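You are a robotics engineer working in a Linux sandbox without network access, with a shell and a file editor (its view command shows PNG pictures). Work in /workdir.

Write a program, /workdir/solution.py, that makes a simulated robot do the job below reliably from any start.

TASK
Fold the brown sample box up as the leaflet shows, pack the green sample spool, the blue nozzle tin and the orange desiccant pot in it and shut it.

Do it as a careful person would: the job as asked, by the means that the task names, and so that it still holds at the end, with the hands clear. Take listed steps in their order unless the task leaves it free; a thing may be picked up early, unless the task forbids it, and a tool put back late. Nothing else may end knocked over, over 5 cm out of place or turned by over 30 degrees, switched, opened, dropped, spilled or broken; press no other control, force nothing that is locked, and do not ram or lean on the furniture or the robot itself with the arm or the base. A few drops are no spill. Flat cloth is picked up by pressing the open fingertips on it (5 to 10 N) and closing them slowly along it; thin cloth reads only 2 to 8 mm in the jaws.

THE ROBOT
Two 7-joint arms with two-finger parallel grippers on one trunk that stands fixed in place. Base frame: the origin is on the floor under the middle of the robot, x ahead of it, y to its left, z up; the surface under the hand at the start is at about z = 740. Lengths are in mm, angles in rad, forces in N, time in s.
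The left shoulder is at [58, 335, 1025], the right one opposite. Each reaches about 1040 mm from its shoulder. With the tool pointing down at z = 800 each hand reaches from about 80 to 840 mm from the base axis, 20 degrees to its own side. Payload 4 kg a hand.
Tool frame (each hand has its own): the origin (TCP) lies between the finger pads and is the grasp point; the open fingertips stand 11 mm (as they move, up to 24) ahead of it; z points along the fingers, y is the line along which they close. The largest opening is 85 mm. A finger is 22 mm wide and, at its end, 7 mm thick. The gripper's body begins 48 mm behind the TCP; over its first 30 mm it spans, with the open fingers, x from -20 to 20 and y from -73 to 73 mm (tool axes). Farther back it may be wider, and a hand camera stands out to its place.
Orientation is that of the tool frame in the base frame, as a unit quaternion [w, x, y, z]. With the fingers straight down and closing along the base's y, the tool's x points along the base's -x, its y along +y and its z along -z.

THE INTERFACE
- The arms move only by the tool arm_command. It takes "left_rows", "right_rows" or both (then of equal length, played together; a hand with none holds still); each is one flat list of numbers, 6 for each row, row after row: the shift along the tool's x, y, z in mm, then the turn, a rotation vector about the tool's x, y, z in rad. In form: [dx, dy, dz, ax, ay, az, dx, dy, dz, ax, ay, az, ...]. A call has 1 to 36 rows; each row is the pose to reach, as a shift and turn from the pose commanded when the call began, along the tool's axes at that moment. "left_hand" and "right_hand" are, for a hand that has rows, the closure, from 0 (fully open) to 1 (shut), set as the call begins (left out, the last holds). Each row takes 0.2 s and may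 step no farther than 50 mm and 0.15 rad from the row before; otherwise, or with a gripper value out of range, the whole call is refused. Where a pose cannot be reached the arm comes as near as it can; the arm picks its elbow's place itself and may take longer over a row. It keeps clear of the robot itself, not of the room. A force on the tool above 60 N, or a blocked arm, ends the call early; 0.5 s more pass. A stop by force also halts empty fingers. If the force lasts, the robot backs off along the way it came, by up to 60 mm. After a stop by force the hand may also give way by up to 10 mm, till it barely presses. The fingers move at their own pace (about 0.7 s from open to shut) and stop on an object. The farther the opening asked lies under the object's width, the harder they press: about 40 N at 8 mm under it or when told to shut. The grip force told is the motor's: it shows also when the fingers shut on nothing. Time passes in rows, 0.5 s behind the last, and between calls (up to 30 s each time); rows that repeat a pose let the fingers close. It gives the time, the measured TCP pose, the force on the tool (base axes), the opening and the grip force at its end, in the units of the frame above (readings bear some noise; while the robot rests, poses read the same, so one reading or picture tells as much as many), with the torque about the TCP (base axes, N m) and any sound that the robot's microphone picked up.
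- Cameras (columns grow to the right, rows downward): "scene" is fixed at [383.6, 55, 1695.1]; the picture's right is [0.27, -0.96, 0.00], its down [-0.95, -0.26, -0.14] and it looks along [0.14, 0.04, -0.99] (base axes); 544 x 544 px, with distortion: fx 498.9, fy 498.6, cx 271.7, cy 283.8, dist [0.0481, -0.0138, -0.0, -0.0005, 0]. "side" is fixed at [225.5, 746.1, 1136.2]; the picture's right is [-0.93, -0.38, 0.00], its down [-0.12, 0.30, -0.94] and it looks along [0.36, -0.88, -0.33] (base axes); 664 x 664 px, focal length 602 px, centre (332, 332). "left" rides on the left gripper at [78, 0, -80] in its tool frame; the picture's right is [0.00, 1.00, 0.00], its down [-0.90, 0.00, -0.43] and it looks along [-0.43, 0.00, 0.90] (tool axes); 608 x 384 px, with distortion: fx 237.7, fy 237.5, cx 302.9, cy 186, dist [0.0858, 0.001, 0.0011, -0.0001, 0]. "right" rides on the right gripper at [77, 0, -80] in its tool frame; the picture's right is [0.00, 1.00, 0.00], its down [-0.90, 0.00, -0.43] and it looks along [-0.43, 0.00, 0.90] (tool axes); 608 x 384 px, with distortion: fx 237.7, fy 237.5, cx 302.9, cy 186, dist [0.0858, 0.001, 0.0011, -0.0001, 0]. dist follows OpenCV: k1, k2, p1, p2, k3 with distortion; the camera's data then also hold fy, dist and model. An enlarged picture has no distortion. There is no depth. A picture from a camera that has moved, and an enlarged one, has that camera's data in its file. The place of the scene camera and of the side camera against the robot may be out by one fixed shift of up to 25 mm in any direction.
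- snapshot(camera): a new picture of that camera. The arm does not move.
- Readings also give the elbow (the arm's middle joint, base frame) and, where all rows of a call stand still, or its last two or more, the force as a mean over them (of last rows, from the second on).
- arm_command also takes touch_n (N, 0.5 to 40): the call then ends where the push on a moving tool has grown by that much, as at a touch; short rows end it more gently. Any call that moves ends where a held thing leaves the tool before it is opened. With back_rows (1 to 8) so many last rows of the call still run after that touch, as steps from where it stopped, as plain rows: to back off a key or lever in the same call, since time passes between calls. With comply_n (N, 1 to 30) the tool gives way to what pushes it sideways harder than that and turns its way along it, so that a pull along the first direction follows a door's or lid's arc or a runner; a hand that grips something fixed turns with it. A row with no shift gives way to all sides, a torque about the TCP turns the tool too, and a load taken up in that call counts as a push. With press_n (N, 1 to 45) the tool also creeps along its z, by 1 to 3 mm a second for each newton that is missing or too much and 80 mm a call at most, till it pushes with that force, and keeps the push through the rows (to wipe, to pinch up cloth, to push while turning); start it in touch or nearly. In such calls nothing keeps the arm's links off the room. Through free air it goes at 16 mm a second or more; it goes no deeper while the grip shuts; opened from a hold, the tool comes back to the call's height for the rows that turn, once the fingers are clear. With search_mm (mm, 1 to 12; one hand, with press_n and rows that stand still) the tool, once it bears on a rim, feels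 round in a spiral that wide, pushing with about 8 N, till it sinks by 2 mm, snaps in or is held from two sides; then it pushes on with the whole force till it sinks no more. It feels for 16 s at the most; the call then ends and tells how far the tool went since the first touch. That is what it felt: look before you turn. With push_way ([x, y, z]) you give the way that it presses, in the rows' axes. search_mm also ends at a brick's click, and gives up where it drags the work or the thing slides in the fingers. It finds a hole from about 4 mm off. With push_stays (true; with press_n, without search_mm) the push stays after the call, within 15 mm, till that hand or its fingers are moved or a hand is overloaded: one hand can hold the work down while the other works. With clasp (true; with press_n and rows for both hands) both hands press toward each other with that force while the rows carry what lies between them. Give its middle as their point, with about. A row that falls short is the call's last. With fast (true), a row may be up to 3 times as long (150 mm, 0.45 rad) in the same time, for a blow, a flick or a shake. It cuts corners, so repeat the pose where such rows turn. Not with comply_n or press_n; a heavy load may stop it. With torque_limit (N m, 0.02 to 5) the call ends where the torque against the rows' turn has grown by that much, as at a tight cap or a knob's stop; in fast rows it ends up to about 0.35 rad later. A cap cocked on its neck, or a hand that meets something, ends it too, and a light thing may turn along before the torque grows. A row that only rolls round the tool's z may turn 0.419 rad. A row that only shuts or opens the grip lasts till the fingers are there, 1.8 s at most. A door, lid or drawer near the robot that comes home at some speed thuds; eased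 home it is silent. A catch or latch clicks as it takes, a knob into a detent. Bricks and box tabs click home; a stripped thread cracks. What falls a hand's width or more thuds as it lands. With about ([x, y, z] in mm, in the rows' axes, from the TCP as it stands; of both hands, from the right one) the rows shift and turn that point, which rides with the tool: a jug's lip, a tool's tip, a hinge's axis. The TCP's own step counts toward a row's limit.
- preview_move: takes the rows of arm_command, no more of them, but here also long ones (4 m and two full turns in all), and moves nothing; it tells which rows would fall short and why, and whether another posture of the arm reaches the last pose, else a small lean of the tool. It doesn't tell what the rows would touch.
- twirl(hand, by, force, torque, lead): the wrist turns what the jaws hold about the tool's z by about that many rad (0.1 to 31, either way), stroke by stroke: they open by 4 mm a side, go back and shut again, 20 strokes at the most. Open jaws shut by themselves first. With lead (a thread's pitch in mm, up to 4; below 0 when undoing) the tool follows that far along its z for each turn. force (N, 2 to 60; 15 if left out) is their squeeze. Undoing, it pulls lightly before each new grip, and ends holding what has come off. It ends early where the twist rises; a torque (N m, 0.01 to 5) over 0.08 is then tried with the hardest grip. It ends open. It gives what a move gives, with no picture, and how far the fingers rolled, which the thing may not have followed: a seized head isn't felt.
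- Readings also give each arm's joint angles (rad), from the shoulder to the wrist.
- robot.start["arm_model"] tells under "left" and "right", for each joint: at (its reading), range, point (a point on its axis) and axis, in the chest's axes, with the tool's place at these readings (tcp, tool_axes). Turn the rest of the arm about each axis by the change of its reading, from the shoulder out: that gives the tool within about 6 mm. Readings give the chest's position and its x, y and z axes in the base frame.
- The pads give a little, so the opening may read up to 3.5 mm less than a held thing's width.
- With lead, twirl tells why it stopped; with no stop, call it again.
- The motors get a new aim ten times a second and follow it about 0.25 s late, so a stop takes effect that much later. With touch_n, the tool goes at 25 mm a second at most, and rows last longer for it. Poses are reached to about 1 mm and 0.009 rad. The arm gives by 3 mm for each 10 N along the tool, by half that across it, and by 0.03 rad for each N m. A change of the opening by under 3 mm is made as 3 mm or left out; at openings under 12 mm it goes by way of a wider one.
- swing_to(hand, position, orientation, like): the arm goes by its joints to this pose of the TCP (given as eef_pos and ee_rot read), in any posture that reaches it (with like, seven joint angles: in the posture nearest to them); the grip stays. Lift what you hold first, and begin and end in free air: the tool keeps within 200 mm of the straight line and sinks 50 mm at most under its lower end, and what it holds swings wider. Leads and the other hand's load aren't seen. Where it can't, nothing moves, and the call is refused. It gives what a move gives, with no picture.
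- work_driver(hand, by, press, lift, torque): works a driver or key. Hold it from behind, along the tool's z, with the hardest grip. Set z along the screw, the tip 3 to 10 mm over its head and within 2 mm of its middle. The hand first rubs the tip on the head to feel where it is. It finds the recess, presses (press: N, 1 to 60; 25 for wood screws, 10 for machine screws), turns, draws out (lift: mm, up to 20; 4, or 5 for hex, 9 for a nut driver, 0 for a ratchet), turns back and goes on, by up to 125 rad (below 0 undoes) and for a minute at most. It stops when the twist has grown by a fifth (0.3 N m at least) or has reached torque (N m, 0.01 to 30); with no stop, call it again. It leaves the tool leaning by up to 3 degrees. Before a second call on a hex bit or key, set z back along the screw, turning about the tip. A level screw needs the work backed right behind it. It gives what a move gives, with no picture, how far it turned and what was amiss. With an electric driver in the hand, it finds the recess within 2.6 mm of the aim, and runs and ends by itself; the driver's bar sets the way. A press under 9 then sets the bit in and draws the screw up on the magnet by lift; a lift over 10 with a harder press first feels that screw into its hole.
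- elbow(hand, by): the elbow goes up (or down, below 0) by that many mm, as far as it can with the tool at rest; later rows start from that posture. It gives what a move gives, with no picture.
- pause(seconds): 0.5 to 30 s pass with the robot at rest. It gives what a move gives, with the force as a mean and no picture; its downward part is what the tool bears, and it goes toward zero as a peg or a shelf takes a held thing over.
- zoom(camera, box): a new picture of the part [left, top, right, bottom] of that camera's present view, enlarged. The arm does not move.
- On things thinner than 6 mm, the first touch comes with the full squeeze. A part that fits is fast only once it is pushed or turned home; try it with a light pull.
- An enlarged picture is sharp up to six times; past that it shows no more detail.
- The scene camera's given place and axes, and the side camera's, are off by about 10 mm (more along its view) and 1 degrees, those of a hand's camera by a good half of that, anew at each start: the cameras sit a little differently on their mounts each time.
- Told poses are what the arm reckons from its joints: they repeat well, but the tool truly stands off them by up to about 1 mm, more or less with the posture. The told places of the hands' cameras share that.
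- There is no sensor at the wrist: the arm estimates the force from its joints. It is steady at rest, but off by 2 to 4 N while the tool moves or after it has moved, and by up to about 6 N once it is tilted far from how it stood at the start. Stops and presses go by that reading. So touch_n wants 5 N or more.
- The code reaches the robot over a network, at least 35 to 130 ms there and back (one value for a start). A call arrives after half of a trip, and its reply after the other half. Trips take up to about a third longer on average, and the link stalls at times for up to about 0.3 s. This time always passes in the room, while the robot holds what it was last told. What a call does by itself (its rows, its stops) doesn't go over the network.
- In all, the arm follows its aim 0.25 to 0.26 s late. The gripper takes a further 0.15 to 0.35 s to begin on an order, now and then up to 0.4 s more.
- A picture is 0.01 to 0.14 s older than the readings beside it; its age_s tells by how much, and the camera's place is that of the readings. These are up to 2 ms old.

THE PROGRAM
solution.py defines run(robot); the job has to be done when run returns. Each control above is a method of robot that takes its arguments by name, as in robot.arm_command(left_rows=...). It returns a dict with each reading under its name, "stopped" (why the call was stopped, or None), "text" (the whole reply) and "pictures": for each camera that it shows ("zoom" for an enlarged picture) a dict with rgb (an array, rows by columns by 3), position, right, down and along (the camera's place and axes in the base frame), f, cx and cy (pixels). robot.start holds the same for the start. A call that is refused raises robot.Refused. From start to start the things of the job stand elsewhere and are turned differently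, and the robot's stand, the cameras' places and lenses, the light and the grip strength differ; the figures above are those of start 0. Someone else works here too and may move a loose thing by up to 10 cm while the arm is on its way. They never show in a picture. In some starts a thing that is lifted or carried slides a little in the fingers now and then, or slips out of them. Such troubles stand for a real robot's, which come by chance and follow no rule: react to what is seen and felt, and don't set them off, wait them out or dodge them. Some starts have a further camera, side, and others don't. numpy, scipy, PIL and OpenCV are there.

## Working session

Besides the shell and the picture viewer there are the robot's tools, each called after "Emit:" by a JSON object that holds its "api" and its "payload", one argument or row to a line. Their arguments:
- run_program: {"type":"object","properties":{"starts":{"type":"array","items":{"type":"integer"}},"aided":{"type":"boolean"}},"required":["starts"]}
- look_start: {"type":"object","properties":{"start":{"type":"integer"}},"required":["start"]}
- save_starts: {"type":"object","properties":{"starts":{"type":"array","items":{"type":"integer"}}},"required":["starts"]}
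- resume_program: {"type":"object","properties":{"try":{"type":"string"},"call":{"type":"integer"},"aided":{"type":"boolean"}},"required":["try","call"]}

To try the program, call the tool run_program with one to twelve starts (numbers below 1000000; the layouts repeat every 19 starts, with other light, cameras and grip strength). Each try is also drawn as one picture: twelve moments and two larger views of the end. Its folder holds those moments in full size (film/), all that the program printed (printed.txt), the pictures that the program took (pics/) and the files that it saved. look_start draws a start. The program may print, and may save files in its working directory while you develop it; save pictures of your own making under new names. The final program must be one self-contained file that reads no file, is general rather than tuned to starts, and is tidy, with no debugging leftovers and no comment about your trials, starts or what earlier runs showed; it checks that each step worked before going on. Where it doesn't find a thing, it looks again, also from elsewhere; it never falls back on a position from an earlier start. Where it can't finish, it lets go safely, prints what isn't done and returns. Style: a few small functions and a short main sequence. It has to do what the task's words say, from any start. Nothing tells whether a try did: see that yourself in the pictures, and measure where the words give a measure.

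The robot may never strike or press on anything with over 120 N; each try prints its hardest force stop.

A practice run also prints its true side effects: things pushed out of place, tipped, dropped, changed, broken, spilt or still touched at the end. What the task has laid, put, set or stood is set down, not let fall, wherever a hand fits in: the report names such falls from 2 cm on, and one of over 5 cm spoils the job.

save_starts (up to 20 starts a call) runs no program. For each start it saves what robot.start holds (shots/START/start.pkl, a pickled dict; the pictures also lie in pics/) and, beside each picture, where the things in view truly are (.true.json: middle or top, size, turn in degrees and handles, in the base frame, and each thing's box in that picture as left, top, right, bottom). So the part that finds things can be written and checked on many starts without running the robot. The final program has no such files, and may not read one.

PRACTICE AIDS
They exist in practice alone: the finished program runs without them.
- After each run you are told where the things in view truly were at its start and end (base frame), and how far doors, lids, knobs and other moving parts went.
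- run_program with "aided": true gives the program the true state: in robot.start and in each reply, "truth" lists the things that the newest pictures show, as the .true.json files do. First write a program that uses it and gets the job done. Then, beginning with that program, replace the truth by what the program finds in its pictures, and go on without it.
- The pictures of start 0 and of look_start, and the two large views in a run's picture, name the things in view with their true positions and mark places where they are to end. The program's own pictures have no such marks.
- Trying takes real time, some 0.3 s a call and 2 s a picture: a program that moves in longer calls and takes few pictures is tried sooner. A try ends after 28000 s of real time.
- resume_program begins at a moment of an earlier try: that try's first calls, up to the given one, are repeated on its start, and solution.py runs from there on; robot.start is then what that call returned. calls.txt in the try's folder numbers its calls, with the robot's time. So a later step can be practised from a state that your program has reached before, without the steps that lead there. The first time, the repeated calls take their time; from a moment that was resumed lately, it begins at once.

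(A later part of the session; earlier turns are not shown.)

```bash
cd /workdir && cat parts/e_main.py
```

```text
# ---------------------------------------------------------------- moving things

class Solo:
    """A step for one hand.  Making it plans it."""
    bends = {}

    def __init__(self, scene, options, but=None):
        self.scene, self.arms = scene, scene.arms
        plan = next(filter(scene.allows, ranked(options, scene.obstacles(but))[:30]), None)
        if not plan:
            raise Trouble('no hand can get there')
        self.cost, self.hand, self.choice, self.path = plan[:4]

    def end(self):
        self.arms.park(self.hand)


def grasp(frame, width, tall, heading, lean):
    """The pose of jaws that hold an item, so wide and so tall, that stands in this frame."""
    up = 5 + FINGER * abs(sin(lean)) - drawback(width)
    aside = (up - tall / 2) * np.tan(np.radians(lean))
    return frame.pose([*aside * unit(heading), up], heading, lean * unit(heading))


def walls(box):
    """Small balls that cover the tray's walls."""
    corners = [(44, 69), (91.5, 66), (91.5, -66), (-91.5, -66), (-91.5, 66), (-44, 69)]
    rim = refine(np.pad(corners, [(0, 0), (0, 4)]), 8)[:, :3]
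    return [[*box.world(point + [0, 0, z]), 3] for point in rim for z in (10, 25, 40)]


LOW, HIGH = 49, 64      # lifts of an item: beside the walls, and over them with room for it to slide in the fingers


def carry_ways(scene, name, width):
    """Ways to carry an item that is held by this width: what speaks against each, its lift and its points in the box.

    The best leads round the tray and in at its open back, for what falls on a wall tips over.
    An oblong item that can only be had by its sides is set down behind the tray, to be taken anew.
    """
    size, place = ITEMS[name][:2]
    x, y, _ = scene.box.local(scene.items[name].origin)
    if width != size[0]:
        return [(40, HIGH, [(0, 115)])]
    if scene.packed(name):
        return [(0, LOW, [place])]
    gate, side = np.clip(place[0], -8, 8), np.copysign(135, x)
    corners = [(side, y)] * int(y < 0 and abs(x) < 135) + [(side, 115)] * int(y < 100)
    return [(7, HIGH, [place]), (0, LOW, corners + [(gate, 115), (gate, 25), place])]


class Pack(Solo):
    """Picks an item up and sets it down at its place in the tray."""
    form = None

    def __init__(self, scene, name, steady):
        self.name, self.item, self.steady, self.form = name, scene.items[name], steady, self.form or ITEMS[name]
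        self.slack = 12 if scene.packed(name) else 22
        self.around = np.array(scene.balls(set(scene.items) - {name}) + walls(scene.box))
        super().__init__(scene, list(self.options(scene)), name)
        self.width = self.choice

    def squeeze(self, pose, width):
        """What speaks against having the open hand at this pose; infinite where it doesn't fit in."""
        balls = arm_balls('left', np.array([pose, raised(pose, 30)]), width + self.slack)
        room = gap(balls, self.around[:, :3], self.around[:, 3])
        return max(0, 8 - room) * 2 if room > -4 else np.inf

    def options(self, scene):
        size = self.form.size
        for heading, lean in itertools.product(range(0, 360, 15 if size[0] == size[1] else 90), (0, -12, 12, -24, 24)):
            width = size[heading % 180 == 0]
            pick = grasp(self.item, width, size[2], heading, lean)
            squeeze = self.squeeze(pick, width)
            for (cost, lift, points), turn in itertools.product(carry_ways(scene, self.name, width), (0, 180)):
                put = grasp(scene.box.part(*points[-1], turn - heading), width, size[2], heading, lean)
                put[2:4] = put[2] + 3, pick[3] + wrap(put[3] - pick[3])
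                carry = np.linspace(raised(pick, pick[2] + lift), raised(put, pick[2] + lift), len(points) + 1)
                carry[1:-1, :2] = scene.box.world(np.pad(points, [(0, 0), (0, 1)]))[:-1, :2]
                yield cost + abs(put[3] - pick[3]) / 90 + squeeze, width, [pick, *carry, put]

    def begin(self):
        """Hovers over the item and makes sure of it with the hand's camera; steady, it has been seen there twice."""
        self.arms.enter(self.hand, self.path[0], self.width + self.slack)
        self.arms.move({self.hand: [self.path[1]] * 2})
        item = find_item(self.scene.view(self.hand), self.form, self.form.near, self.item.origin, 26)
        shift = (item or self.item).origin - self.item.origin
        agreed = item and np.linalg.norm(shift) < 11
        if not (agreed or self.steady):
            raise Trouble(f'the {self.name} has been moved')
        self.path[:2, :3] += shift / 2 if agreed else shift

    def holds(self):
        return abs(self.arms.opening(self.hand) - self.width + 1) < 4

    def work(self):
        pick, up, *way, put = self.path
        self.scene.stowed.discard(self.name)
        self.arms.move({self.hand: [up, pick]})
        self.arms.grip(self.hand, self.width - 6)
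        if not self.holds():
            raise Trouble(f'the {self.name} is not in the fingers')
        self.arms.move({self.hand: [up, *way]}, step=30, carrying=True)
        self.scene.confirm()
        self.arms.move({self.hand: [raised(put, put[2] + 8), put]}, step=30, carrying=True)
        if self.width == self.form.size[0]:
            self.scene.stowed.add(self.name)

    def end(self):
        """Lets go; an item that is still up in the fingers goes back to where it stood first."""
        pick, put, aim = self.path[0], self.path[-1], self.arms.aim[self.hand]
        if aim[2] > put[2] + 4 and self.holds():
            with contextlib.suppress(Trouble):
                self.arms.move({self.hand: [raised(aim, pick[2] + HIGH), raised(pick, pick[2] + HIGH), pick]}, step=30)
        self.arms.grip(self.hand, max(self.width + 12, self.arms.opening(self.hand)))
        super().end()

    def done(self):
        return self.scene.placed(self.name)


class Stand(Pack):
    """Takes the lying pot across its middle, and tilts it onto its foot on the flat lid, to be taken anew."""
    form = LYING_POT

    def options(self, scene):
        def jaws(frame, height, lean):
            x, z = [7, height] - 9 * unit(90 - lean)
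            return frame.pose([x, 0, z], 0, (lean, 0))

        for lean, turn in itertools.product((0, 15, 30), range(0, 360, 30)):
            pick = jaws(self.item, 19, lean)
            put = jaws(scene.box.part(0, 150, turn), 4 + 18 * sin(lean + 60) + 17 * cos(lean + 60), -60)
            put[3] = pick[3] + wrap(put[3] - pick[3])
            cost = self.squeeze(pick, 35) + self.squeeze(put, 35) - lean / 3
            yield cost, 35, [pick, raised(pick, pick[2] + HIGH), raised(put, put[2] + HIGH), put]

    def holds(self):
        return 30 < self.arms.opening(self.hand) < 43


class Slide(Solo):
    """Slides the box through these frames: the tray by its front wall, the flat blank under the fingertips."""

    def __init__(self, scene, frames):
        self.goal, self.tray = frames[-1], scene.bends.get('inner wall', 0) > 70
        if self.tray:
            options = [(0., None, [frame.pose([0, -65.6, 15], heading) for frame in frames]) for heading in (0, 180)]
        else:
            options = holder_options(scene.box, [[scene.box.local(frame.world([0, 35, FLOOR])) for frame in frames]])
        super().__init__(scene, options)

    def begin(self):
        self.arms.enter(self.hand, self.path[0], 30 * self.tray)
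        self.arms.move({self.hand: [raised(self.path[0], 60)]})
        self.scene.confirm()

    def work(self):
        self.arms.move({self.hand: [raised(self.path[0], 12), self.path[0]]})
        self.arms.grip(self.hand, 0)
        self.scene.box = self.goal
        path = [pressing(self.hand, pose, [0, 0, 0 if self.tray else -15]) for pose in self.path]
        self.arms.move({self.hand: path + [self.path[-1]]}, step=20, carrying=True)

    def end(self):
        self.arms.grip(self.hand, 30 * self.tray)
        super().end()

    def done(self):
        return self.scene.box.near(self.goal, 30)


class Seat(Solo):
    """Presses the front of the tucked lid down until it lies level."""
    level = False

    def __init__(self, scene):
        super().__init__(scene, holder_options(scene.box, [(0, -30, BACK + 3)]))

    def begin(self):
        self.arms.enter(self.hand, self.path[0])
        self.scene.confirm(20)

    def work(self):
        self.arms.move({self.hand: [pressing(self.hand, self.path[0], [0, 0, -3])] * 3}, step=15)
        self.level = self.arms.pose(self.hand)[2] < self.path[0][2] + 3

    def done(self):
        return self.level and not self.scene.in_sight


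def route(box, x, y, yaw):
    """Frames that lead from the box's to this one, turning about the middle of the open box."""
    start, goal = box.part(0, 100, 0), Frame(x, y, box.yaw + wrap(yaw - box.yaw)).part(0, 100, 0)
    way = np.linspace([*start.origin[:2], start.yaw], [*goal.origin[:2], goal.yaw], 16)
    return [Frame(*values).part(0, -100, 0) for values in way]


def blank_routes(scene):
    """Ways to drag the blank a little, each with what speaks against it."""
    for shift in itertools.product(range(-180, 61, 20), range(-120, 121, 30)):
        x, y = scene.box.origin[:2] + shift
        if x > scene.top[0, 0] + 95:
            cost = 10 * any(shift) + np.hypot(*shift) / 12 + np.hypot(x - 480, y) / 15
            yield cost, route(scene.box, x, y, scene.box.yaw)


def tray_routes(scene):
    """Ways to turn the tray so that its lid lies to the left, where both hands reach all of it."""
    front, back = scene.top[:, 0]
    for x, y, yaw in itertools.product(front + np.arange(80, 300, 25), range(-140, 61, 25), (-12, 0)):
        overhangs = x < front + 100
        yield np.hypot(x - min(490, back - 270), y + 30) / 10 + 10 * overhangs, route(scene.box, x, y, yaw)


def make_room(scene, steps, routes):
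    """Slides the box, if that helps, to where these steps are easiest."""
    trial, rated = copy.copy(scene), []
    trial.arms = None
    for cost, frames in sorted(routes(scene), key=lambda option: option[0]):
        if len(rated) < 4 and scene.passable(frames):
            trial.box = frames[-1]
            trial.items = {name: frame for name, frame in scene.items.items() if not scene.packed(name)}
            try:
                cost += Slide(scene, frames).cost / 2 + sum(kind(trial, *details).cost for kind, *details in steps)
                rated.append((cost, frames))
            except Trouble:
                pass
    if not rated:
        raise Trouble('there is no place where the hands can do that')
    frames = min(rated, key=lambda option: option[0])[1]
    if not frames[-1].near(scene.box, 1):
        attempt(scene, Slide(scene, frames))


# ---------------------------------------------------------------- the job

TRAY = [(Side, 'left'), (Side, 'right'), (Ears, 'left'), (Ears, 'right'), (Front,), (Lock,)]
LID = [(Wing, 'left'), (Wing, 'right'), (Flap,), (Back,), (Shut,), (Seat,)]


def attempt(scene, step):
    """Does a step, clears the hands and looks whether it has worked."""
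    try:
        step.begin()
        step.work()
    except Trouble as trouble:
        print(f'{type(step).__name__}: {trouble}')
    with contextlib.suppress(Trouble):
        step.end()
    scene.arms.park(*HANDS)
    scene.look(step.bends)
    if step.done():
        scene.bends.update(step.bends)
        return True


def work_through(scene, steps, routes):
    """Does these steps in their order, with the box where there is room for them."""
    make_room(scene, steps, routes)
    for index, (kind, *details) in enumerate(steps):
        for _ in range(4):
            try:
                step = kind(scene, *details)
            except Trouble:
                make_room(scene, steps[index:], routes)
                continue
            if attempt(scene, step):
                break
        else:
            raise Trouble(f'the step "{" ".join([*details, kind.__name__.lower()])}" keeps failing')


def pack(scene, name):
    """Packs an item; if it comes to lie off its place, it is set right as far as the fingers fit in."""
    seen = []
    try:
        while not scene.placed(name):
            if len(seen) == 8:
                raise Trouble(f'the {name} does not get to its place')
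            seen.append(scene.items.get(name) or scene.search(name))
            kind = Stand if isinstance(seen[-1], Lying) else Pack
            attempt(scene, kind(scene, name, any(seen[-1].near(frame, 4) for frame in seen[:-1])))
    except Trouble:
        if not scene.packed(name):
            raise


def shortfall(scene):
    """What is not done."""
    done = {'folding the tray': scene.bends.get('inner wall', 0) > 78,
            **{f'packing the {name}': scene.packed(name) for name in ITEMS},
            'shutting the lid': scene.bends.get('lid', 0) > 78}
    return ', '.join(part for part in done if not done[part]) or 'pressing the lid home'


def run(robot):
    arms = Arms(robot)
    scene = Scene(arms)
    try:
        arms.park(*HANDS)
        scene.survey()
        work_through(scene, TRAY, blank_routes)
        for name in (SPOOL, TIN, POT):
            pack(scene, name)
        work_through(scene, LID, tray_routes)
        print('The box is folded, packed and shut.')
    except (Trouble, robot.Refused) as trouble:
        with contextlib.suppress(Trouble):
            arms.park(*HANDS)
        print(f'Stopped, as {trouble}. Not done: {shortfall(scene)}.')
```

```bash
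cd /workdir && cat parts/a_geom.py parts/b_arms.py
```

```text
"""Folds the sample box, packs it and shuts it.

The cameras find the flat blank and the items.  Each fold is then a step in which one hand
holds the card while the other bends a panel past its place, since card springs back.
After each step the hands leave and a picture tells whether it has to be done again.

Lengths are in mm, angles in degrees, and heights count from the table top.  The box
frame has its origin in the middle of the box's floor, x to the right, y toward the lid.
A pose is [x, y, z, heading, lean x, lean y]: the tip of the shut fingers, the side
that the hand's camera is on, and the way that the hand leans over from upright.
"""
import contextlib
import copy
import itertools
import re
from collections import namedtuple

import cv2
import numpy as np
from scipy.optimize import least_squares
from scipy.spatial.transform import Rotation

HANDS = ('left', 'right')
TABLE = 740.
TIP = 24.           # the shut fingertips stand this far ahead of the TCP
FINGER = 11.        # half the width of a finger


class Trouble(Exception):
    """A step did not go as planned."""


# ---------------------------------------------------------------- geometry

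def sin(angle):
    return np.sin(np.radians(angle))


def cos(angle):
    return np.cos(np.radians(angle))


def wrap(angle):
    return (angle + 180) % 360 - 180


def bearing(vector):
    return np.degrees(np.arctan2(vector[..., 1], vector[..., 0]))


def unit(angle):
    return np.array([cos(angle), sin(angle)])


def spin(points, angle):
    """Points turned about the upright axis."""
    points = np.array(points, float)
    points[..., :2] = points[..., :2] @ np.array([unit(angle), unit(angle + 90)])
    return points


def tool_axes(poses):
    """The tool's axes, as columns, for one pose or many."""
    heading, lean_x, lean_y = np.radians(np.asarray(poses, float)[..., 3:]).T
    zero = 0 * heading
    lean = Rotation.from_rotvec(np.transpose([-lean_y, lean_x, zero]))
    return (lean * Rotation.from_rotvec(np.transpose([zero, zero, heading]))).as_matrix() * [1, -1, -1]


def raised(pose, height):
    return np.r_[pose[:2], max(pose[2], height), pose[3:]]


def refine(path, step=45., turn=8.):
    """The path cut into pieces no longer than step and turn, without its first pose."""
    pieces = []
    for a, b in zip(path[:-1], path[1:]):
        d = b - a
        n = int(max(np.linalg.norm(d[:3]) / step, (abs(d[3]) + np.linalg.norm(d[4:])) / turn)) + 1
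        pieces.append(np.linspace(a, b, n + 1)[1:])
    return np.concatenate(pieces)


class Frame:
    """A place and a heading on the table."""

    def __init__(self, x, y, yaw):
        self.origin, self.yaw = np.array([x, y, 0.]), yaw

    def world(self, points):
        return self.origin + spin(points, self.yaw)

    def local(self, points):
        return spin(np.asarray(points) - self.origin, -self.yaw)

    def part(self, x, y, yaw):
        """The frame that stands at x, y and yaw in this one."""
        return Frame(*self.world([x, y, 0])[:2], self.yaw + yaw)

    def near(self, other, mm):
        """Whether no part of the box would lie much farther apart than this in the two frames."""
        return np.linalg.norm(self.origin - other.origin) + 2 * abs(wrap(self.yaw - other.yaw)) < mm

    def pose(self, point, heading, lean=(0, 0)):
        return np.r_[self.world(point), self.yaw + heading, spin(lean, self.yaw)]
# ---------------------------------------------------------------- the arms

SHOULDER = {'left': np.array([58., 335., 285.]), 'right': np.array([58., -335., 285.])}
PARK = {'left': np.array([350., 400., 170.]), 'right': np.array([350., -400., 170.])}
UPPER_ARM, FOREARM, WRIST = 420.8, 314.3, 333.5
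ELBOW_UP = 0, 0.2, 0, 2.1, 0, 0.9       # the first six joints of a parked arm
TRAVEL = 95.        # the fingertips cross the work at this height
# Balls that cover a hand: place in the tool's axes, from the fingertips, radius, and shift along y as it opens.
HAND = np.array([[x, y * side, -z, radius, share * side] for side in (-1, 1) for x, y, z, radius, share in
                 [(-5, 3, 7, 7, .5), (5, 3, 7, 7, .5), (0, 3, 22, 11, .5), (0, 8, 38, 13, .5), (0, 24, 52, 18, .4),
                  (0, 46, 76, 21, .1), (56, 25, 162, 23, 0)]]
                + [[0, 0, -80, 30, 0], [-36, 0, -116, 24, 0], [80, 0, -108, 24, 0], [52, 0, -130, 14, 0]]
                + [[0, 0, -z, 40, 0] for z in range(115, 270, 30)] + [[0, 0, -300, 46, 0], [0, 0, -WRIST, 50, 0]])
RADII = np.r_[HAND[:, 3], [52, 56, 60, 60, 60, 60, 64, 64]]


def outreach(hand, poses):
    """From the shoulder to the wrist."""
    return poses[..., :3] - WRIST * tool_axes(poses)[..., 2] - SHOULDER[hand]


def twist(hand, poses):
    """How far the wrist is turned from the middle of its range."""
    return poses[..., 3] - bearing(outreach(hand, poses))


def unwound(hand, path):
    """The path, with the whole turns that keep the wrist nearest to the middle of its range."""
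    path = np.array(path, float)
    path[..., 3] -= 360 * np.round(np.mean(twist(hand, path)) / 360)
    return path


def arm_balls(hand, poses, opening=0.):
    """The middles of the balls that cover the hand and its arm, at each pose."""
    out = outreach(hand, poses)
    span = np.linalg.norm(out, axis=1, keepdims=True)
    along = out / span
    side = np.cross([0, 0, 1], along)
    side /= np.linalg.norm(side, axis=1, keepdims=True)
    foot = np.minimum((UPPER_ARM ** 2 - FOREARM ** 2 + span ** 2) / (2 * span), UPPER_ARM)
    swivel = -0.07 * twist(hand, poses)[:, None] - SHOULDER[hand][1] / 48
    elbow = along * foot + np.sqrt(UPPER_ARM ** 2 - foot ** 2) * (
        cos(swivel) * np.cross(along, side) + sin(swivel) * side)
    arm = [out + (elbow - out) * t for t in np.arange(1, 8) / 7] + [elbow * 0.75]
    places = HAND[:, :3] + np.outer(HAND[:, 4], [0, opening, 0])
    fingers = poses[:, None, :3] + np.einsum('nij,mj->nmi', tool_axes(poses), places)
    return np.concatenate([fingers, SHOULDER[hand] + np.stack(arm, 1)], 1)


def gap(balls, others, radii):
    """The least room between an arm's balls and other balls."""
    a, b = balls.reshape(-1, 3), others.reshape(-1, 3)
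    squares = (a * a).sum(1)[:, None] + (b * b).sum(1) - 2 * a @ b.T
    return (np.sqrt(abs(squares)) - np.resize(RADII, len(a))[:, None] - np.resize(radii, len(b))).min()


def compliance(hand, pose):
    """The matrix that tells by how many mm the fingertips give for each newton."""
    out = outreach(hand, pose)
    span = np.linalg.norm(out)
    give = span / 850 * np.outer([0.39, 0, 1], [0.39, 0, 1]) + np.diag([0.74, span / 620, 0])
    return spin(spin(give, bearing(out)).T, bearing(out))


def pressing(hand, pose, force):
    """The aim that makes fingertips at this pose push with this force."""
    return pose + np.r_[compliance(hand, pose) @ force, 0, 0, 0]


def parked(hand, pose):
    """The pose at the side from which the hand comes to this one, and to which it returns."""
    return np.r_[PARK[hand], bearing(PARK[hand] - SHOULDER[hand]) + 0.85 * twist(hand, pose), 0, 0]


def way_in(hand, pose, height=TRAVEL):
    return [raised(parked(hand, pose), height), raised(pose, height), pose]


class Arms:
    """Moves the hands through poses and keeps the latest readings."""

    def __init__(self, robot):
        self.robot, self.reading, self.clicks, self.aim = robot, robot.start, 0, {}
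        for hand, sense in zip(HANDS, (-1, 1)):
            wrist = np.degrees(self.reading[hand + '_joint angles'][6])
            self.aim[hand] = np.array([0, 0, 0, sense * wrist, 0, 0])
            self.aim[hand] = self.pose(hand)

    def pose(self, hand):
        """Where the hand is measured to be."""
        axes = Rotation.from_quat(np.roll(self.reading[hand + '_ee_rot'], -1)).as_matrix()
        tip = self.reading[hand + '_eef_pos'] + TIP * axes[:, 2] - [0, 0, TABLE]
        lean = np.degrees(np.arccos(np.clip(-axes[2, 2], -1, 1))) * unit(bearing(-axes[:, 2]))
        upright = tool_axes([0, 0, 0, 0, *lean]).T @ axes[:, 0]
        near = self.aim[hand][3]
        return np.r_[tip, near + wrap(-bearing(upright) - near), lean]

    def give(self, hand):
        """How far the hand is pushed off its aim: a measure of the force on it."""
        return (self.pose(hand) - self.aim[hand])[:3]

    def opening(self, hand):
        return self.reading[hand + '_gripper_width']

    def call(self, control, **arguments):
        try:
            self.reading = getattr(self.robot, control)(**arguments)
        except self.robot.Refused as refusal:
            raise Trouble(refusal) from None
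        self.clicks += ''.join(re.findall('heard:.*', self.reading['text'])).count('click')
        return self.reading

    def rows(self, hand, poses):
        start, axes = tool_axes(self.aim[hand]), tool_axes(poses)
        shift = poses[:, :3] - TIP * axes[..., 2] - (self.aim[hand][:3] - TIP * start[:, 2])
        return np.c_[shift @ start, Rotation.from_matrix(start.T @ axes).as_rotvec()].ravel().tolist()

    def move(self, paths, openings=None, step=45., carrying=False, **options):
        """Runs each hand through its poses, all in the same calls."""
        paths = {h: refine(np.vstack([self.aim[h], p]), step) for h, p in paths.items()}
        count = max(map(len, paths.values()))
        paths = {h: np.vstack([p] + [p[-1]] * (count - len(p))) for h, p in paths.items()}
        grips = {h + '_hand': 1 - mm / 85 for h, mm in (openings or {}).items()}
        while count:
            turned = np.max([abs(p[:, 3:] - self.aim[h][3:]).sum(1) for h, p in paths.items()], 0)
            n = min(36, count, *np.flatnonzero(turned > 165))
            rows = {h + '_rows': self.rows(h, p[:n]) for h, p in paths.items()}
            self.call('arm_command', **rows, **grips, **options)
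            self.aim.update({h: p[n - 1] for h, p in paths.items()})
            stop = self.reading['stopped'] or ''
            short = re.search(r'(\w+) hand out of reach.*?row (\d+)', self.reading['text'])
            if short and not stop:
                self.aim.update({h: p[int(short[2]) - 1] for h, p in paths.items()}, **{short[1]: self.pose(short[1])})
                raise Trouble('a pose is out of reach')
            if stop:
                self.aim.update({h: self.pose(h) for h in paths})
                if carrying or 'left the tool' not in stop:
                    raise Trouble(stop)
                done = int(re.search(r'row (\d+)', stop)[1]) - 1
                return self.move({h: p[done:] for h, p in paths.items()}, openings, step, **options)
            paths, count = {h: p[n:] for h, p in paths.items()}, count - n

    def grip(self, hand, opening):
        self.move({hand: [self.aim[hand]] * 2}, {hand: opening})

    def wait(self, seconds):
        self.call('pause', seconds=seconds)

    def away(self, hand):
        return np.linalg.norm(self.aim[hand][:2] - PARK[hand][:2]) > 5

    def park(self, *hands, height=TRAVEL):
        """Lifts the hands and takes them to the sides, one after the other; one that is hindered tries again later."""
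        for hand in filter(self.away, hands * 3):
            with contextlib.suppress(Trouble):
                self.move({hand: way_in(hand, self.aim[hand], height)[1::-1]})
                self.settle(hand)
        if any(map(self.away, hands)):
            raise Trouble('a hand cannot get clear')

    def settle(self, hand):
        """Gives a parked arm that has gone over its shoulder, or is off its aim, its usual posture again."""
        joints, axes = self.reading[hand + '_joint angles'], tool_axes(self.aim[hand])
        if joints[1] < 0 or np.linalg.norm(self.give(hand)) > 2.5:
            position = self.aim[hand][:3] - TIP * axes[:, 2] + [0, 0, TABLE]
            orientation = np.roll(Rotation.from_matrix(axes).as_quat(), 1)
            self.call('swing_to', hand=hand, position=position.tolist(), orientation=orientation.tolist(),
                      like=[*ELBOW_UP, joints[6]])

    def can_follow(self, *plans):
        """Whether the robot finds that parked hands, coming in one after the other, reach all of their plans."""
        ways = [refine(np.array([self.aim[plan.hand], *way_in(plan.hand, plan.path[0], plan.height)]), 400, 60)
                for plan in plans]
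        count, rows = sum(map(len, ways)), {}
        for index, (plan, way) in enumerate(zip(plans, ways)):
            way = np.vstack([self.aim[plan.hand]] * sum(map(len, ways[:index])) + [way] + [way[-1]] * 36)[:count]
            steps = np.linspace(0, len(plan.path) - 1, min(36 - count, 16)).round().astype(int) * (plan is plans[-1])
            rows[plan.hand + '_rows'] = self.rows(plan.hand, np.vstack([way, plan.path[steps]]))
        with contextlib.suppress(self.robot.Refused):
            return 'short by' not in self.robot.preview_move(**rows)['text']

    def enter(self, hand, pose, opening=0., height=TRAVEL):
        """Brings a parked hand to above the pose."""
        self.move({hand: way_in(hand, pose, height)[:2]}, {hand: opening})


def strain(hand, path, obstacles):
    """How awkward the path is for this arm; infinite where it can't be done."""
    wrists = outreach(hand, path)
    span = np.linalg.norm(wrists, axis=1)
    room = gap(arm_balls(hand, path), obstacles[:, :3], obstacles[:, 3])
    if span.max() > 715 or span.min() < 280 or room < 0 or path[:, 0].min() < 200:
        return np.inf
    stretch = span.max() / 200 + max(0, span.max() - 660) ** 2 / 150 + max(0, 200 - wrists[:, 0].min()) ** 2 / 200
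    turning = np.linalg.norm(path[:, 4:], axis=1).max() / 3 + (abs(twist(hand, path)).max() / 120) ** 4
    return stretch + turning + max(0, 12 - room)


Plan = namedtuple('Plan', 'cost hand choice path height balls')


def ranked(options, obstacles, height=TRAVEL):
    """Plans for either hand from options, (cost, choice, path), the easiest first."""
    plans = []
    for (cost, choice, path), hand in itertools.product(options, HANDS):
        path = unwound(hand, path)
        cost += strain(hand, path, obstacles)
        if np.isfinite(cost):
            sweep = np.vstack([refine(np.array(way_in(hand, path[0], height)), 45, 30),
                               refine(np.vstack([path[0], path]), 40, 10)])
            plans.append(Plan(cost, hand, choice, path, height, arm_balls(hand, sweep)))
    if not plans:
        raise Trouble('no hand can get there')
    return sorted(plans, key=lambda plan: plan.cost)


def best_pair(workers, holders, mismatch, least):
    """The working and holding hand that go best together with more than the least room: cost, room and both plans."""
    best = np.inf, 0, None, None
    for work in workers:
        for hold in holders:
            if work.cost + hold.cost >= best[0]:
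                break
            cost = work.cost + hold.cost + mismatch(work.choice, hold.path[0])
            if hold.hand != work.hand and cost < best[0]:
                room = gap(work.balls, arm_balls(hold.hand, hold.path), RADII)
                cost += max(0, 35 - room) ** 2 / 40 if room > least else np.inf
                if cost < best[0]:
                    best = cost, room, work, hold
    return best
```

```bash
cd /workdir && cat parts/c_sight.py parts/c_zscene.py
```

```text
# ---------------------------------------------------------------- the shapes

# Each panel's parent, the way it points from its crease, and its outline, flat, from that crease on.
# The middle panels are given by their right half, the paired ones by the right one.
MIDDLE = {'floor': (None, 90, [(91.5, -69), (91.5, 69)]),
          'front wall': ('floor', -90, [(92.5, -69), (92.5, -110.1)]),
          'wall top': ('front wall', -90, [(88.3, -110.1), (88, -116.9)]),
          'inner wall': ('wall top', -90, [(88, -116.9), (85.5, -155)]),
          'back wall': ('floor', 90, [(91.3, 69), (91.3, 110.2)]),
          'lid': ('back wall', 90, [(87, 110.2), (87, 238)]),
          'flap': ('lid', 90, [(81.5, 238), (70.5, 270.3)])}
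PAIRED = {'side': ('floor', 0, [(91.5, -65.7), (132.3, -65.7), (132.3, 65.7), (91.5, 65.7)]),
          'front ear': ('side', -90, [(94.4, -65.7), (94.4, -117.5), (120, -117.5), (130.3, -97.5), (130.3, -65.7)]),
          'back ear': ('side', 90, [(94.4, 65.7), (94.4, 113.5), (121, 113.5), (130.3, 94), (130.3, 65.7)]),
          'wing': ('lid', 0, [(87, 116.2), (93, 117.5), (100, 123), (113, 141), (119, 153), (119, 219), (87, 231)]),
          'tab': ('inner wall', -90, [(33, -155), (35, -157.6), (65, -157.6), (67, -155)])}
SIDES = {'left': -1, 'right': 1}
PANELS = {name: (parent, way, np.vstack([half, np.flipud(half) * [-1, 1]]))
          for name, (parent, way, half) in MIDDLE.items()}
PANELS.update({f'{hand} {name}': (parent if parent in MIDDLE else f'{hand} {parent}', 90 + side * (way - 90),
                                  np.multiply(outline, [side, 1]))
               for name, (parent, way, outline) in PAIRED.items() for hand, side in SIDES.items()})


def prism(outline, low, high):
    return np.array([np.column_stack([outline, [z] * len(outline)]) for z in (low, high)])


def folded(bends):
    """The corners of each panel's two faces in the box frame, when the creases are bent by these angles."""
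    moves, panels = {None: (np.eye(3), 0)}, {}
    for name, (parent, way, outline) in PANELS.items():
        (axes, shift), root = moves[parent], np.append(outline[0], 1.5)
        turn = cv2.Rodrigues(np.append(unit(way - 90), 0) * np.radians(bends.get(name, 0)))[0]
        axes, shift = moves[name] = axes @ turn, shift + axes @ (root - turn @ root)
        panels[name] = prism(outline, 0, 3) @ axes.T + shift
    return panels


def disc(radius):
    return radius * unit(np.arange(0, 360, 15)).T


def oblong(length, width):
    return np.array([(1, 1), (-1, 1), (-1, -1), (1, -1)]) * [length / 2, width / 2]


# ---------------------------------------------------------------- pictures

GRAIN = 2.          # the size of a pixel in a plan of the table


class Lens:
    """What is learnt about a camera: how far its told place is off, turn and shift, and how it shows the table."""

    def __init__(self):
        self.error, self.white = np.zeros(6), None


class View:
    """A picture, as its warmth, greenness and light against the table's, and a mask of what is known in it."""

    def __init__(self, picture, lens):
        red, green, blue = cv2.split(np.log(cv2.GaussianBlur(np.float32(picture['rgb']), (0, 0), 0.7) + 6))
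        tones = np.dstack([red - blue, green - (red + blue) / 2, green])
        if lens.white is None:
            bright = tones[green > np.percentile(green, 55)]
            lens.white = np.median(bright[bright[:, 0] < np.percentile(bright[:, 0], 60)], axis=0)
        self.picture, self.error, self.tones, self.known = picture, lens.error, tones - lens.white, 0 * green

    def camera(self):
        axes = np.array([self.picture[k] for k in ('right', 'down', 'along')])
        return (self.picture['position'] - [0, 0, TABLE] + self.error[3:] @ axes,
                cv2.Rodrigues(np.radians(self.error[:3]))[0] @ axes)

    def pixels(self, points):
        position, axes = self.camera()
        x, y, depth = np.moveaxis((points - position) @ axes.T, -1, 0)
        x, y = x / np.maximum(depth, 1), y / np.maximum(depth, 1)
        k1, k2, p1, p2, k3 = self.picture.get('dist', [0] * 5)
        r = np.minimum(x * x + y * y, 3)
        gain = 1 + r * (k1 + r * (k2 + r * k3))
        x, y = x * gain + 2 * p1 * x * y + p2 * (r + 2 * x * x), y * gain + 2 * p2 * x * y + p1 * (r + 2 * y * y)
        return np.stack([self.picture['cx'] + self.picture['f'] * x,
                         self.picture['cy'] + self.picture.get('fy', self.picture['f']) * y], -1)

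    def shadow(self, points):
        """The places on the table that these points hide."""
        position = self.camera()[0]
        return (position + (points - position) * position[2] / (position[2] - points[..., 2:]))[..., :2]

    def plan(self, likeness, middle, reach):
        """A likeness, and what is known, laid flat on the table round middle, with x along the rows."""
        steps = GRAIN * np.arange(-(reach // GRAIN), reach // GRAIN + 1)
        x, y = np.meshgrid(middle[0] + steps, middle[1] + steps)
        pixels = self.pixels(np.dstack([x, y, 0 * x]))
        return likeness(*cv2.split(sample(self.tones, pixels))), sample(self.known, pixels)

    def cover(self, frame, solids):
        """A mask of what these solids hide."""
        mask = 0 * self.known
        for corners in solids:
            paint(mask, self.pixels(frame.world(corners)), 1)
        return mask

    def know(self, frame, solids):
        self.known = np.maximum(self.known, self.cover(frame, solids))


def sample(image, pixels):
    return cv2.remap(image, np.float32(pixels), None, cv2.INTER_LINEAR)


def paint(canvas, corners, value):
    hull = cv2.convexHull(np.int32(np.round(corners.reshape(-1, 2) * 16)))
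    cv2.fillConvexPoly(canvas, hull, value, shift=4)


def morph(plan, operation, mm):
    size = int(mm / GRAIN) | 1
    return cv2.morphologyEx(plan, operation, cv2.getStructuringElement(cv2.MORPH_ELLIPSE, (size, size)))


def ramp(values, none, full):
    return np.clip((values - none) / (full - none), 0, 1)


def brown(warm, green, light):
    return ramp(warm, 0.14, 0.32) * ramp(warm, 1., 0.8) * ramp(light, -2.2, -1.8)


def blue(warm, green, light):
    return morph(ramp(warm, -0.16, -0.34) * ramp(green, 0.2, 0.1), cv2.MORPH_CLOSE, 38)


def orange(warm, green, light):
    return ramp(warm, 0.7, 0.9) * ramp(green, 0.3, 0.15)


def black(warm, green, light):
    grey = ramp(warm, 0.26, 0.12) * ramp(green, 0.26, 0.14)
    return morph(ramp(morph(light * grey, cv2.MORPH_BLACKHAT, 74), 0.25, 0.55), cv2.MORPH_CLOSE, 18)


def dark(warm, green, light):
    return morph(ramp(np.percentile(light, 70) - light, 0.7, 1.), cv2.MORPH_CLOSE, 18)


def white(warm, green, light):
    """Small bright faces with something written on them."""
    face, pale = morph(light, cv2.MORPH_CLOSE, 8), ramp(light, -0.9, -0.6) * ramp(abs(warm), 0.22, 0.14)
    writing = ramp(face - light, 0.03, 0.08) * morph(pale, cv2.MORPH_ERODE, 14)
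    return pale * ramp(morph(face, cv2.MORPH_TOPHAT, 46), 0.01, 0.04) * morph(writing, cv2.MORPH_DILATE, 30)


def lettered(warm, green, light):
    strokes = ramp(morph(light, cv2.MORPH_BLACKHAT, 4), 0.04, 0.08) * ramp(morph(warm, cv2.MORPH_DILATE, 10), 0.3, 0.2)
    return morph(morph(morph(strokes, cv2.MORPH_CLOSE, 8), cv2.MORPH_OPEN, 6), cv2.MORPH_DILATE, 26)


def bare(warm, green, light):
    even = morph(light, cv2.MORPH_GRADIENT, 4) < 0.15
    return np.float32(even & (abs(warm) < 0.14) & (green < 0.1) & (light > -0.55))


def stencil(view, frame, solids, reach):
    """Weights that compare the plan of these solids with a rim round them."""
    half = int(reach // GRAIN)
    inside = np.zeros((2 * half + 1, 2 * half + 1), np.float32)
    for corners in solids:
        paint(inside, (view.shadow(frame.world(corners)) - frame.origin[:2]) / GRAIN + half, 1)
    rim = morph(inside, cv2.MORPH_DILATE, 18) - inside
    return inside / max(inside.sum(), 1) - rim / max(rim.sum(), 1)


def match(view, likeness, solids, middle, stray, yaws):
    """The frame within stray of middle in which the solids best cover the likeness, and how well, up to 1."""
    reach = max(np.linalg.norm(view.shadow(middle + c) - middle[:2], axis=-1).max() for c in solids) + 30
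    plan, known = view.plan(likeness, middle, reach + stray)
    found = []
    for yaw in yaws:
        weights = stencil(view, Frame(*middle[:2], yaw), solids, reach)
        scores = cv2.matchTemplate(plan * (1 - known), weights, cv2.TM_CCORR)
        _, score, _, place = cv2.minMaxLoc(scores)
        found.append((Frame(*middle[:2] + GRAIN * np.subtract(place, len(scores) // 2), yaw), score))
    return max(found, key=lambda entry: entry[1])


def outline_hits(view, frame, panels, reach):
    """Points on the box's outline, the outward normal at each in the picture, and where along it the card ends."""
    def across(image, middles, steps):
        return sample(image, middles[:, None] + normals[:, None] * np.c_[steps])

    points, aheads = [], []
    for corners in panels:
        for a, b in zip(corners.swapaxes(0, 1), np.roll(corners, -1, 1).swapaxes(0, 1)):
            length = np.linalg.norm(b[0] - a[0])
            for t in np.arange(3, length - 2, 5):
                points.append(a + (b - a) * t / length)
                aheads.append(points[-1][0] + (b - a)[0] / length)
    points = np.array(points)
    faces = view.pixels(frame.world(points))
    normals = unit(bearing(view.pixels(frame.world(aheads)) - faces[:, 0]) + 90).T
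    beside = across(view.cover(frame, panels), faces.mean(1), [-5, -3, 3, 5]) @ [0.5, 0.5, -0.5, -0.5]
    normals *= np.sign(beside)[:, None]
    outer = np.arange(len(points)), np.einsum('nfk,nk->nf', faces, normals).argmax(1)
    steps = np.arange(-reach - 1, reach + 1.1, 0.25)
    warm = np.clip(across(view.tones, faces[outer], steps)[..., 0], -0.1, 0.7)
    drop = warm[:, :-8] - warm[:, 8:]
    peak = np.maximum(drop - 0.7 * drop.max(1, keepdims=True), 0)
    ends = peak @ steps[4:-4] / (peak.sum(1) + 1e-9)
    within, beyond = across(view.tones, faces[outer] + normals * ends[:, None], [-3, 3]).transpose(1, 2, 0)
    good = (abs(beside) > 0.9) & (drop.max(1) > 0.12) & (brown(*within) > 0.5) & beyond.any(0)
    return points[outer][good], normals[good], (np.sum(faces[outer] * normals, 1) + ends)[good]


CAMERA_ERROR = np.array([1, 1, 1, 12, 12, 12])      # how far a camera is usually off


def fit_box(views, frame, bends, errors=()):
    """The frame that lays the box's outline on the views; the cameras' errors are fitted with it."""
    def adopt(guess):
        for error, values in zip(errors, guess[3:].reshape(-1, 6)):
            error[:] = values
        return Frame(*guess[:3])

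    def costs(guess):
        box = adopt(guess)
        miss = np.concatenate([np.sum(view.pixels(box.world(points)) * normals, 1) - ends
                               for view, (points, normals, ends) in zip(views, hits)])
        return np.r_[miss / np.hypot(1, 4 * miss / reach) ** 0.75, (guess[:3] - start) / 50,
                     3 * (guess[3:].reshape(-1, 6) / CAMERA_ERROR).ravel()]

    start = np.r_[frame.origin[:2], frame.yaw]
    guess = np.concatenate([start, *errors])
    for reach in (12, 8, 5, 3, 2) if errors else (8, 4, 2):
        hits = [outline_hits(view, adopt(guess), folded(bends).values(), reach) for view in views]
        guess = least_squares(costs, guess).x
    return adopt(guess)


# An item's length, width and height, its place in the box, its likeness from afar and in a hand's shade,
# the shape that shows this likeness, and the least match that counts.
Item = namedtuple('Item', 'size place far near shape least', defaults=[0.55])
SPOOL, TIN, POT = 'green sample spool', 'blue nozzle tin', 'orange desiccant pot'
ITEMS = {TIN: Item((59, 39, 20), (50, 7), blue, blue, prism(oblong(58, 38), 10, 20)),
         SPOOL: Item((56, 56, 24), (-47, 10), black, dark, prism(disc(28), 0, 24)),
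         POT: Item((35, 35, 28), (5, 22), white, lettered, prism(disc(17), 28, 28))}
LYING_POT = Item((28, 35, 35), None, orange, orange, np.roll(prism(disc(17)[2:11], -10, 10), 1, -1) + [0, 0, 18], 0.4)


class Lying(Frame):
    """The frame of the pot's body when it lies on its side, with x toward the cap."""


def bulk(item):
    return [prism(oblong(*item.size[:2]) * 1.1, 0, item.size[2])]


def find_item(view, item, likeness, middle, stray):
    """The item's frame within stray of middle, or None; it is then known in the view."""
    yaws = range(0, 180, 3) if item.size[0] != item.size[1] else [0]
    frame, _ = match(view, likeness, [item.shape], middle, stray, yaws[::4])
    frame, score = match(view, likeness, [item.shape], frame.origin, min(stray, 40), yaws)
    if score > item.least:
        view.know(frame, bulk(item))
        return frame


def find_lying_pot(view, middle, stray):
    """The pot's frame if it lies on its side, or None; the cap is at its brighter end."""
    def light(frame):
        cap = [[(x, y, 33) for y in (-7, 0, 7)] for x in (12, 14, 16, 18)]
        return sample(view.tones, view.pixels(frame.world(cap)))[..., 2].sum(1).max()

    body = find_item(view, LYING_POT, orange, middle, stray)
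    return body and max((Lying(*body.origin[:2], body.yaw + turn) for turn in (0, 180)), key=light)


def extent(shares):
    """Where the shares first drop, on either side of their middle."""
    middle = len(shares) // 2
    down, up = (np.argmax(np.r_[half, 0] < 0.8) for half in (shares[middle::-1], shares[middle:]))
    return middle - down, middle + up


def clear_top(view, box, items):
    """The corners of the oblong of table round the flat blank on which nothing but the items stands."""
    view.known = view.cover(box, folded({}).values())
    for name, frame in items.items():
        view.know(frame, bulk(ITEMS[name]))
    plan, known = view.plan(bare, box.origin, 500)
    clear = morph(np.maximum(plan, morph(known, cv2.MORPH_DILATE, 18)), cv2.MORPH_CLOSE, 4)
    clear, middle = cv2.morphologyEx(clear, cv2.MORPH_OPEN, np.ones((31, 31))), len(clear) // 2
    rows = extent(clear[:, middle - 10:middle + 50].mean(1))
    columns = extent(clear[slice(*rows)].mean(0))
    rows = extent(clear[:, slice(*columns)].mean(1))
    return box.origin[:2] + GRAIN * (np.c_[columns, rows] - middle)


def fit_bends(view, frame, bends, aims):
    """The bends, on the way from those given to the aims, with which the box best covers the card."""
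    def stage(share):
        return bends | {name: bends.get(name, 0) * (1 - share) + aim * share for name, aim in aims.items()}

    def score(share):
        return np.vdot(card, view.cover(frame, folded(stage(share)).values())) + 100 * share

    card = 2 * brown(*cv2.split(view.tones)) - 1
    return stage(max(np.linspace(0, 1, 13), key=score))
# ---------------------------------------------------------------- the scene

class Scene:
    """Where the box and the items are, how the box is folded, and where the table is clear."""

    def __init__(self, arms):
        self.arms, self.lenses = arms, {camera: Lens() for camera in ('scene', *HANDS)}
        self.box = Frame(520, 0, 0)     # the search begins in the middle of the hands' reach
        self.bends, self.items, self.in_sight, self.stowed, self.top, self.close = {}, {}, {}, set(), None, None

    def view(self, camera):
        return View(self.arms.robot.snapshot(camera=camera)['pictures'][camera], self.lenses[camera])

    def close_up(self, wide):
        """The box, enlarged out of the scene camera's view."""
        pixels = wide.pixels(self.box.world(np.vstack([self.corners(), self.corners() * [1, 1, 0]])))
        half = np.clip(np.ptp(pixels, axis=0).max() / 2 + 22, len(wide.known) / 5.7, len(wide.known) / 2 - 1)
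        middle = np.clip((pixels.min(0) + pixels.max(0)) / 2, half, len(wide.known) - half)
        reply = self.arms.robot.zoom(camera='scene', box=np.r_[middle - half, middle + half].astype(int).tolist())
        return View(reply['pictures']['zoom'], self.lenses['scene'])

    def hand_views(self, hand, target):
        """Pictures of a place from two spots and from opposite sides, which tell the hand camera's errors."""
        toward = target[:2] - SHOULDER[hand][:2]
        spot = SHOULDER[hand][:2] + toward * min(1, 580 / np.linalg.norm(toward))
        now, views = self.arms.aim[hand][3], []
        poses = sorted((unwound(hand, np.r_[spot, 260, self.box.yaw + heading, 0, 0]) for heading in (0, 180)),
                       key=lambda pose: abs(pose[3] - now))
        for pose in [poses[0] + [*170 * unit(bearing(PARK[hand][:2] - spot)), 0, 0, 0, 0]] + poses:
            self.arms.move({hand: [pose] * 3}, {hand: 85})
            views.append(self.view(hand))
        self.arms.park(hand)
        return views

    def overview(self):
        """The scene camera's view, with the hands known in it."""
        view = self.view('scene')
        hands = [ball + prism(disc(radius + 5), -radius, radius) for hand, pose in self.arms.aim.items()
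                 for ball, radius in zip(arm_balls(hand, pose[None], self.arms.opening(hand))[0], HAND[:, 3])]
        view.know(Frame(0, 0, 0), hands)
        return view

    def views(self, target):
        """The overview and, for as long as more are asked for, the hands' views of a place, the fingers known."""
        yield self.overview()
        for hand in HANDS:
            for view in reversed(self.hand_views(hand, target)):
                height, width = view.known.shape
                view.known[height * 3 // 5:, abs(np.linspace(-1, 1, width)) > 0.28] = 1
                yield view

    def corners(self):
        return np.concatenate(list(folded(self.bends).values()), 1).reshape(-1, 3)

    def sighting(self, view, stray, turn=0, aims={}):
        """The frame, near the box's, in which it best covers the card in this view, and how well."""
        return match(view, brown, folded({**self.bends, **aims}).values(), self.box.origin, stray,
                     self.box.yaw + np.arange(-turn, turn + 1, 4))

    def locate(self, view, stray, turn, aims={}):
        """The box's frame as this view shows it, or None."""
        frame, score = self.sighting(view, stray, turn, aims)
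        return fit_box([view], frame, {**self.bends, **aims}) if score > 0.3 else None

    def survey(self):
        """Finds the flat blank, and on it the errors of all cameras; then the items and the clear part of the table."""
        for _ in range(3):
            wide = self.overview()
            rough = self.box = self.locate(wide, 300, 180) or self.box
            close = self.close_up(wide)
            views = [view for hand in HANDS for view in self.hand_views(hand, rough.world([0, 90, 0]))]
            self.box = self.locate(views[1], 300, 180) or rough
            self.lenses['scene'].error[3:] += wide.camera()[1] @ (self.box.origin - rough.origin)
            self.box = fit_box([close] + views, self.box, {}, [lens.error for lens in self.lenses.values()])
            if all(self.sighting(view, 4)[1] > 0.75 for view in (close, views[2], views[5])):
                items = self.find_items(wide, self.box.world([0, 55, 0])[:2] + [[-400], [400]])
                self.top = clear_top(wide, self.box, items)
                return self.look()
            self.lenses = {camera: Lens() for camera in self.lenses}
        raise Trouble('the flat box is not to be found')

    def find_items(self, view, area=None):
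        """The items that stand in the oblong between these corners, or on the clear table and a little to its left."""
        area = self.top + [[-10, -10], [0, 120]] if area is None else area
        middle, size = Frame(*area.mean(0), 0), np.ptp(area, axis=0)
        view.known = np.maximum(view.known, 1 - view.cover(middle, [prism(oblong(*size), 0, 0)]))
        lying = find_lying_pot(view, middle.origin, size.max() / 2)
        found = {name: find_item(view, item, item.far, middle.origin, size.max() / 2) for name, item in ITEMS.items()}
        found[POT] = lying or found[POT]
        return {name: frame for name, frame in found.items() if frame}

    def search(self, name):
        """Looks again, also with the hands' cameras, for an item that is missing."""
        for view in self.views(self.top.mean(0)):
            for other, frame in self.items.items():
                view.know(frame, bulk(ITEMS[other]))
            found = self.find_items(view)
            if name in found:
                return self.items.setdefault(name, found[name])
        raise Trouble(f'the {name} is not to be found')

    def look(self, aims={}):
        """Finds the box and the items afresh, and how far the creases named in aims have come toward them."""
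        for by_hand, wide in enumerate(self.views(self.box.origin)):
            guess = max(({}, aims), key=lambda shape: self.sighting(wide, 130, 24, shape)[1]) if aims else {}
            box = self.locate(wide, 220, 24, guess) or self.locate(wide, 350, 180, guess)
            if box:
                break
        else:
            raise Trouble('the box is not to be found')
        self.box = box
        self.close = close = wide if by_hand else self.close_up(wide)
        self.box = fit_box([close], self.box, {**self.bends, **guess})
        if aims:
            self.bends = fit_bends(close, self.box, self.bends, aims)
            self.box = fit_box([close], self.box, self.bends)
        self.in_sight = {name: frame for name, frame in self.find_items(wide).items()
                         if name not in self.stowed or np.linalg.norm(frame.origin - self.box.origin) < 160}
        self.items = {name: self.box.part(*ITEMS[name].place, 90) for name in self.stowed} | self.in_sight

    def ear(self, name):
        """How far an ear was bent at the last look; it is seen edge on, but its open flutes show dark."""
        def darkness(bend):
            edge = np.linspace(*folded(self.bends | {name: bend})[name].mean(0)[2:4], 20)
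            return sample(flutes, self.close.pixels(self.box.world([edge]))).mean()

        flutes = cv2.morphologyEx(cv2.split(self.close.tones)[2], cv2.MORPH_BLACKHAT, np.ones((11, 11)))
        return max(range(-45, 121, 3), key=darkness)

    def confirm(self, stray=4):
        """Makes sure, with a hand about to come down, that the box is not seen farther than stray from its place."""
        view = self.view('scene')
        if self.sighting(view, 130, 12)[1] > max(self.sighting(view, stray)[1] + 0.1, 0.25):
            raise Trouble('the box has been moved')

    def packed(self, name):
        return name in self.items and all(abs(self.box.local(self.items[name].origin)[:2]) < (75, 52))

    def placed(self, name):
        """Whether the item lies in the tray so that it leaves room for the others and for the lid."""
        (length, width, _), place, frame = *ITEMS[name][:2], self.items.get(name)
        if not frame or isinstance(frame, Lying):
            return False
        aligned = length == width or abs(cos(frame.yaw - self.box.yaw)) < 0.25
        return aligned and all(abs(self.box.local(frame.origin)[:2] - place) < (8, 18))

    def balls(self, names):
        """Balls that cover these items."""
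        return [[*self.items[name].world([x, 0, size[2] / 2]), size[1] / 2 + 2] for name in names
                for size in [ITEMS[name].size] for x in np.unique(np.array([-0.7, 0.7]) * (size[0] - size[1]))]

    def obstacles(self, but=None):
        """Balls that cover the loose items, and a huge one for all that stands behind the clear part of the table."""
        loose = [name for name in self.items if name != but and not self.packed(name)]
        return np.array(self.balls(loose) + [[self.top[1, 0] + 9000, 0, 0, 9000]])

    def allows(self, *plans):
        """Whether the robot agrees to these plans; in a scene without arms, steps are only rehearsed."""
        return not self.arms or self.arms.can_follow(*plans)

    def brink(self, point):
        """Whether a finger that feels along the table toward this point might catch on something."""
        (front, right), (_, left) = self.top
        return abs(point[0] - front) < 10 or not right + 32 < point[1] < left - 32

    def passable(self, frames):
        """Whether the box can slide through these frames without running into anything."""
        hull = cv2.convexHull(np.float32(self.corners()[:, :2]))
        (_, right), (back, left) = self.top

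        def room(frame):
            x, y, _ = frame.world(np.c_[hull[:, 0], 0 * hull[:, 0, 0]]).T
            to_items = [-cv2.pointPolygonTest(hull, frame.local(ball[:3])[:2], True) - ball[3]
                        for ball in self.obstacles()[:-1]]
            return np.array([back - x.max(), y.min() - right, left - y.max(), *to_items])

        return np.all([room(frame) for frame in frames] >= np.minimum(room(self.box) - 1, 8))
```

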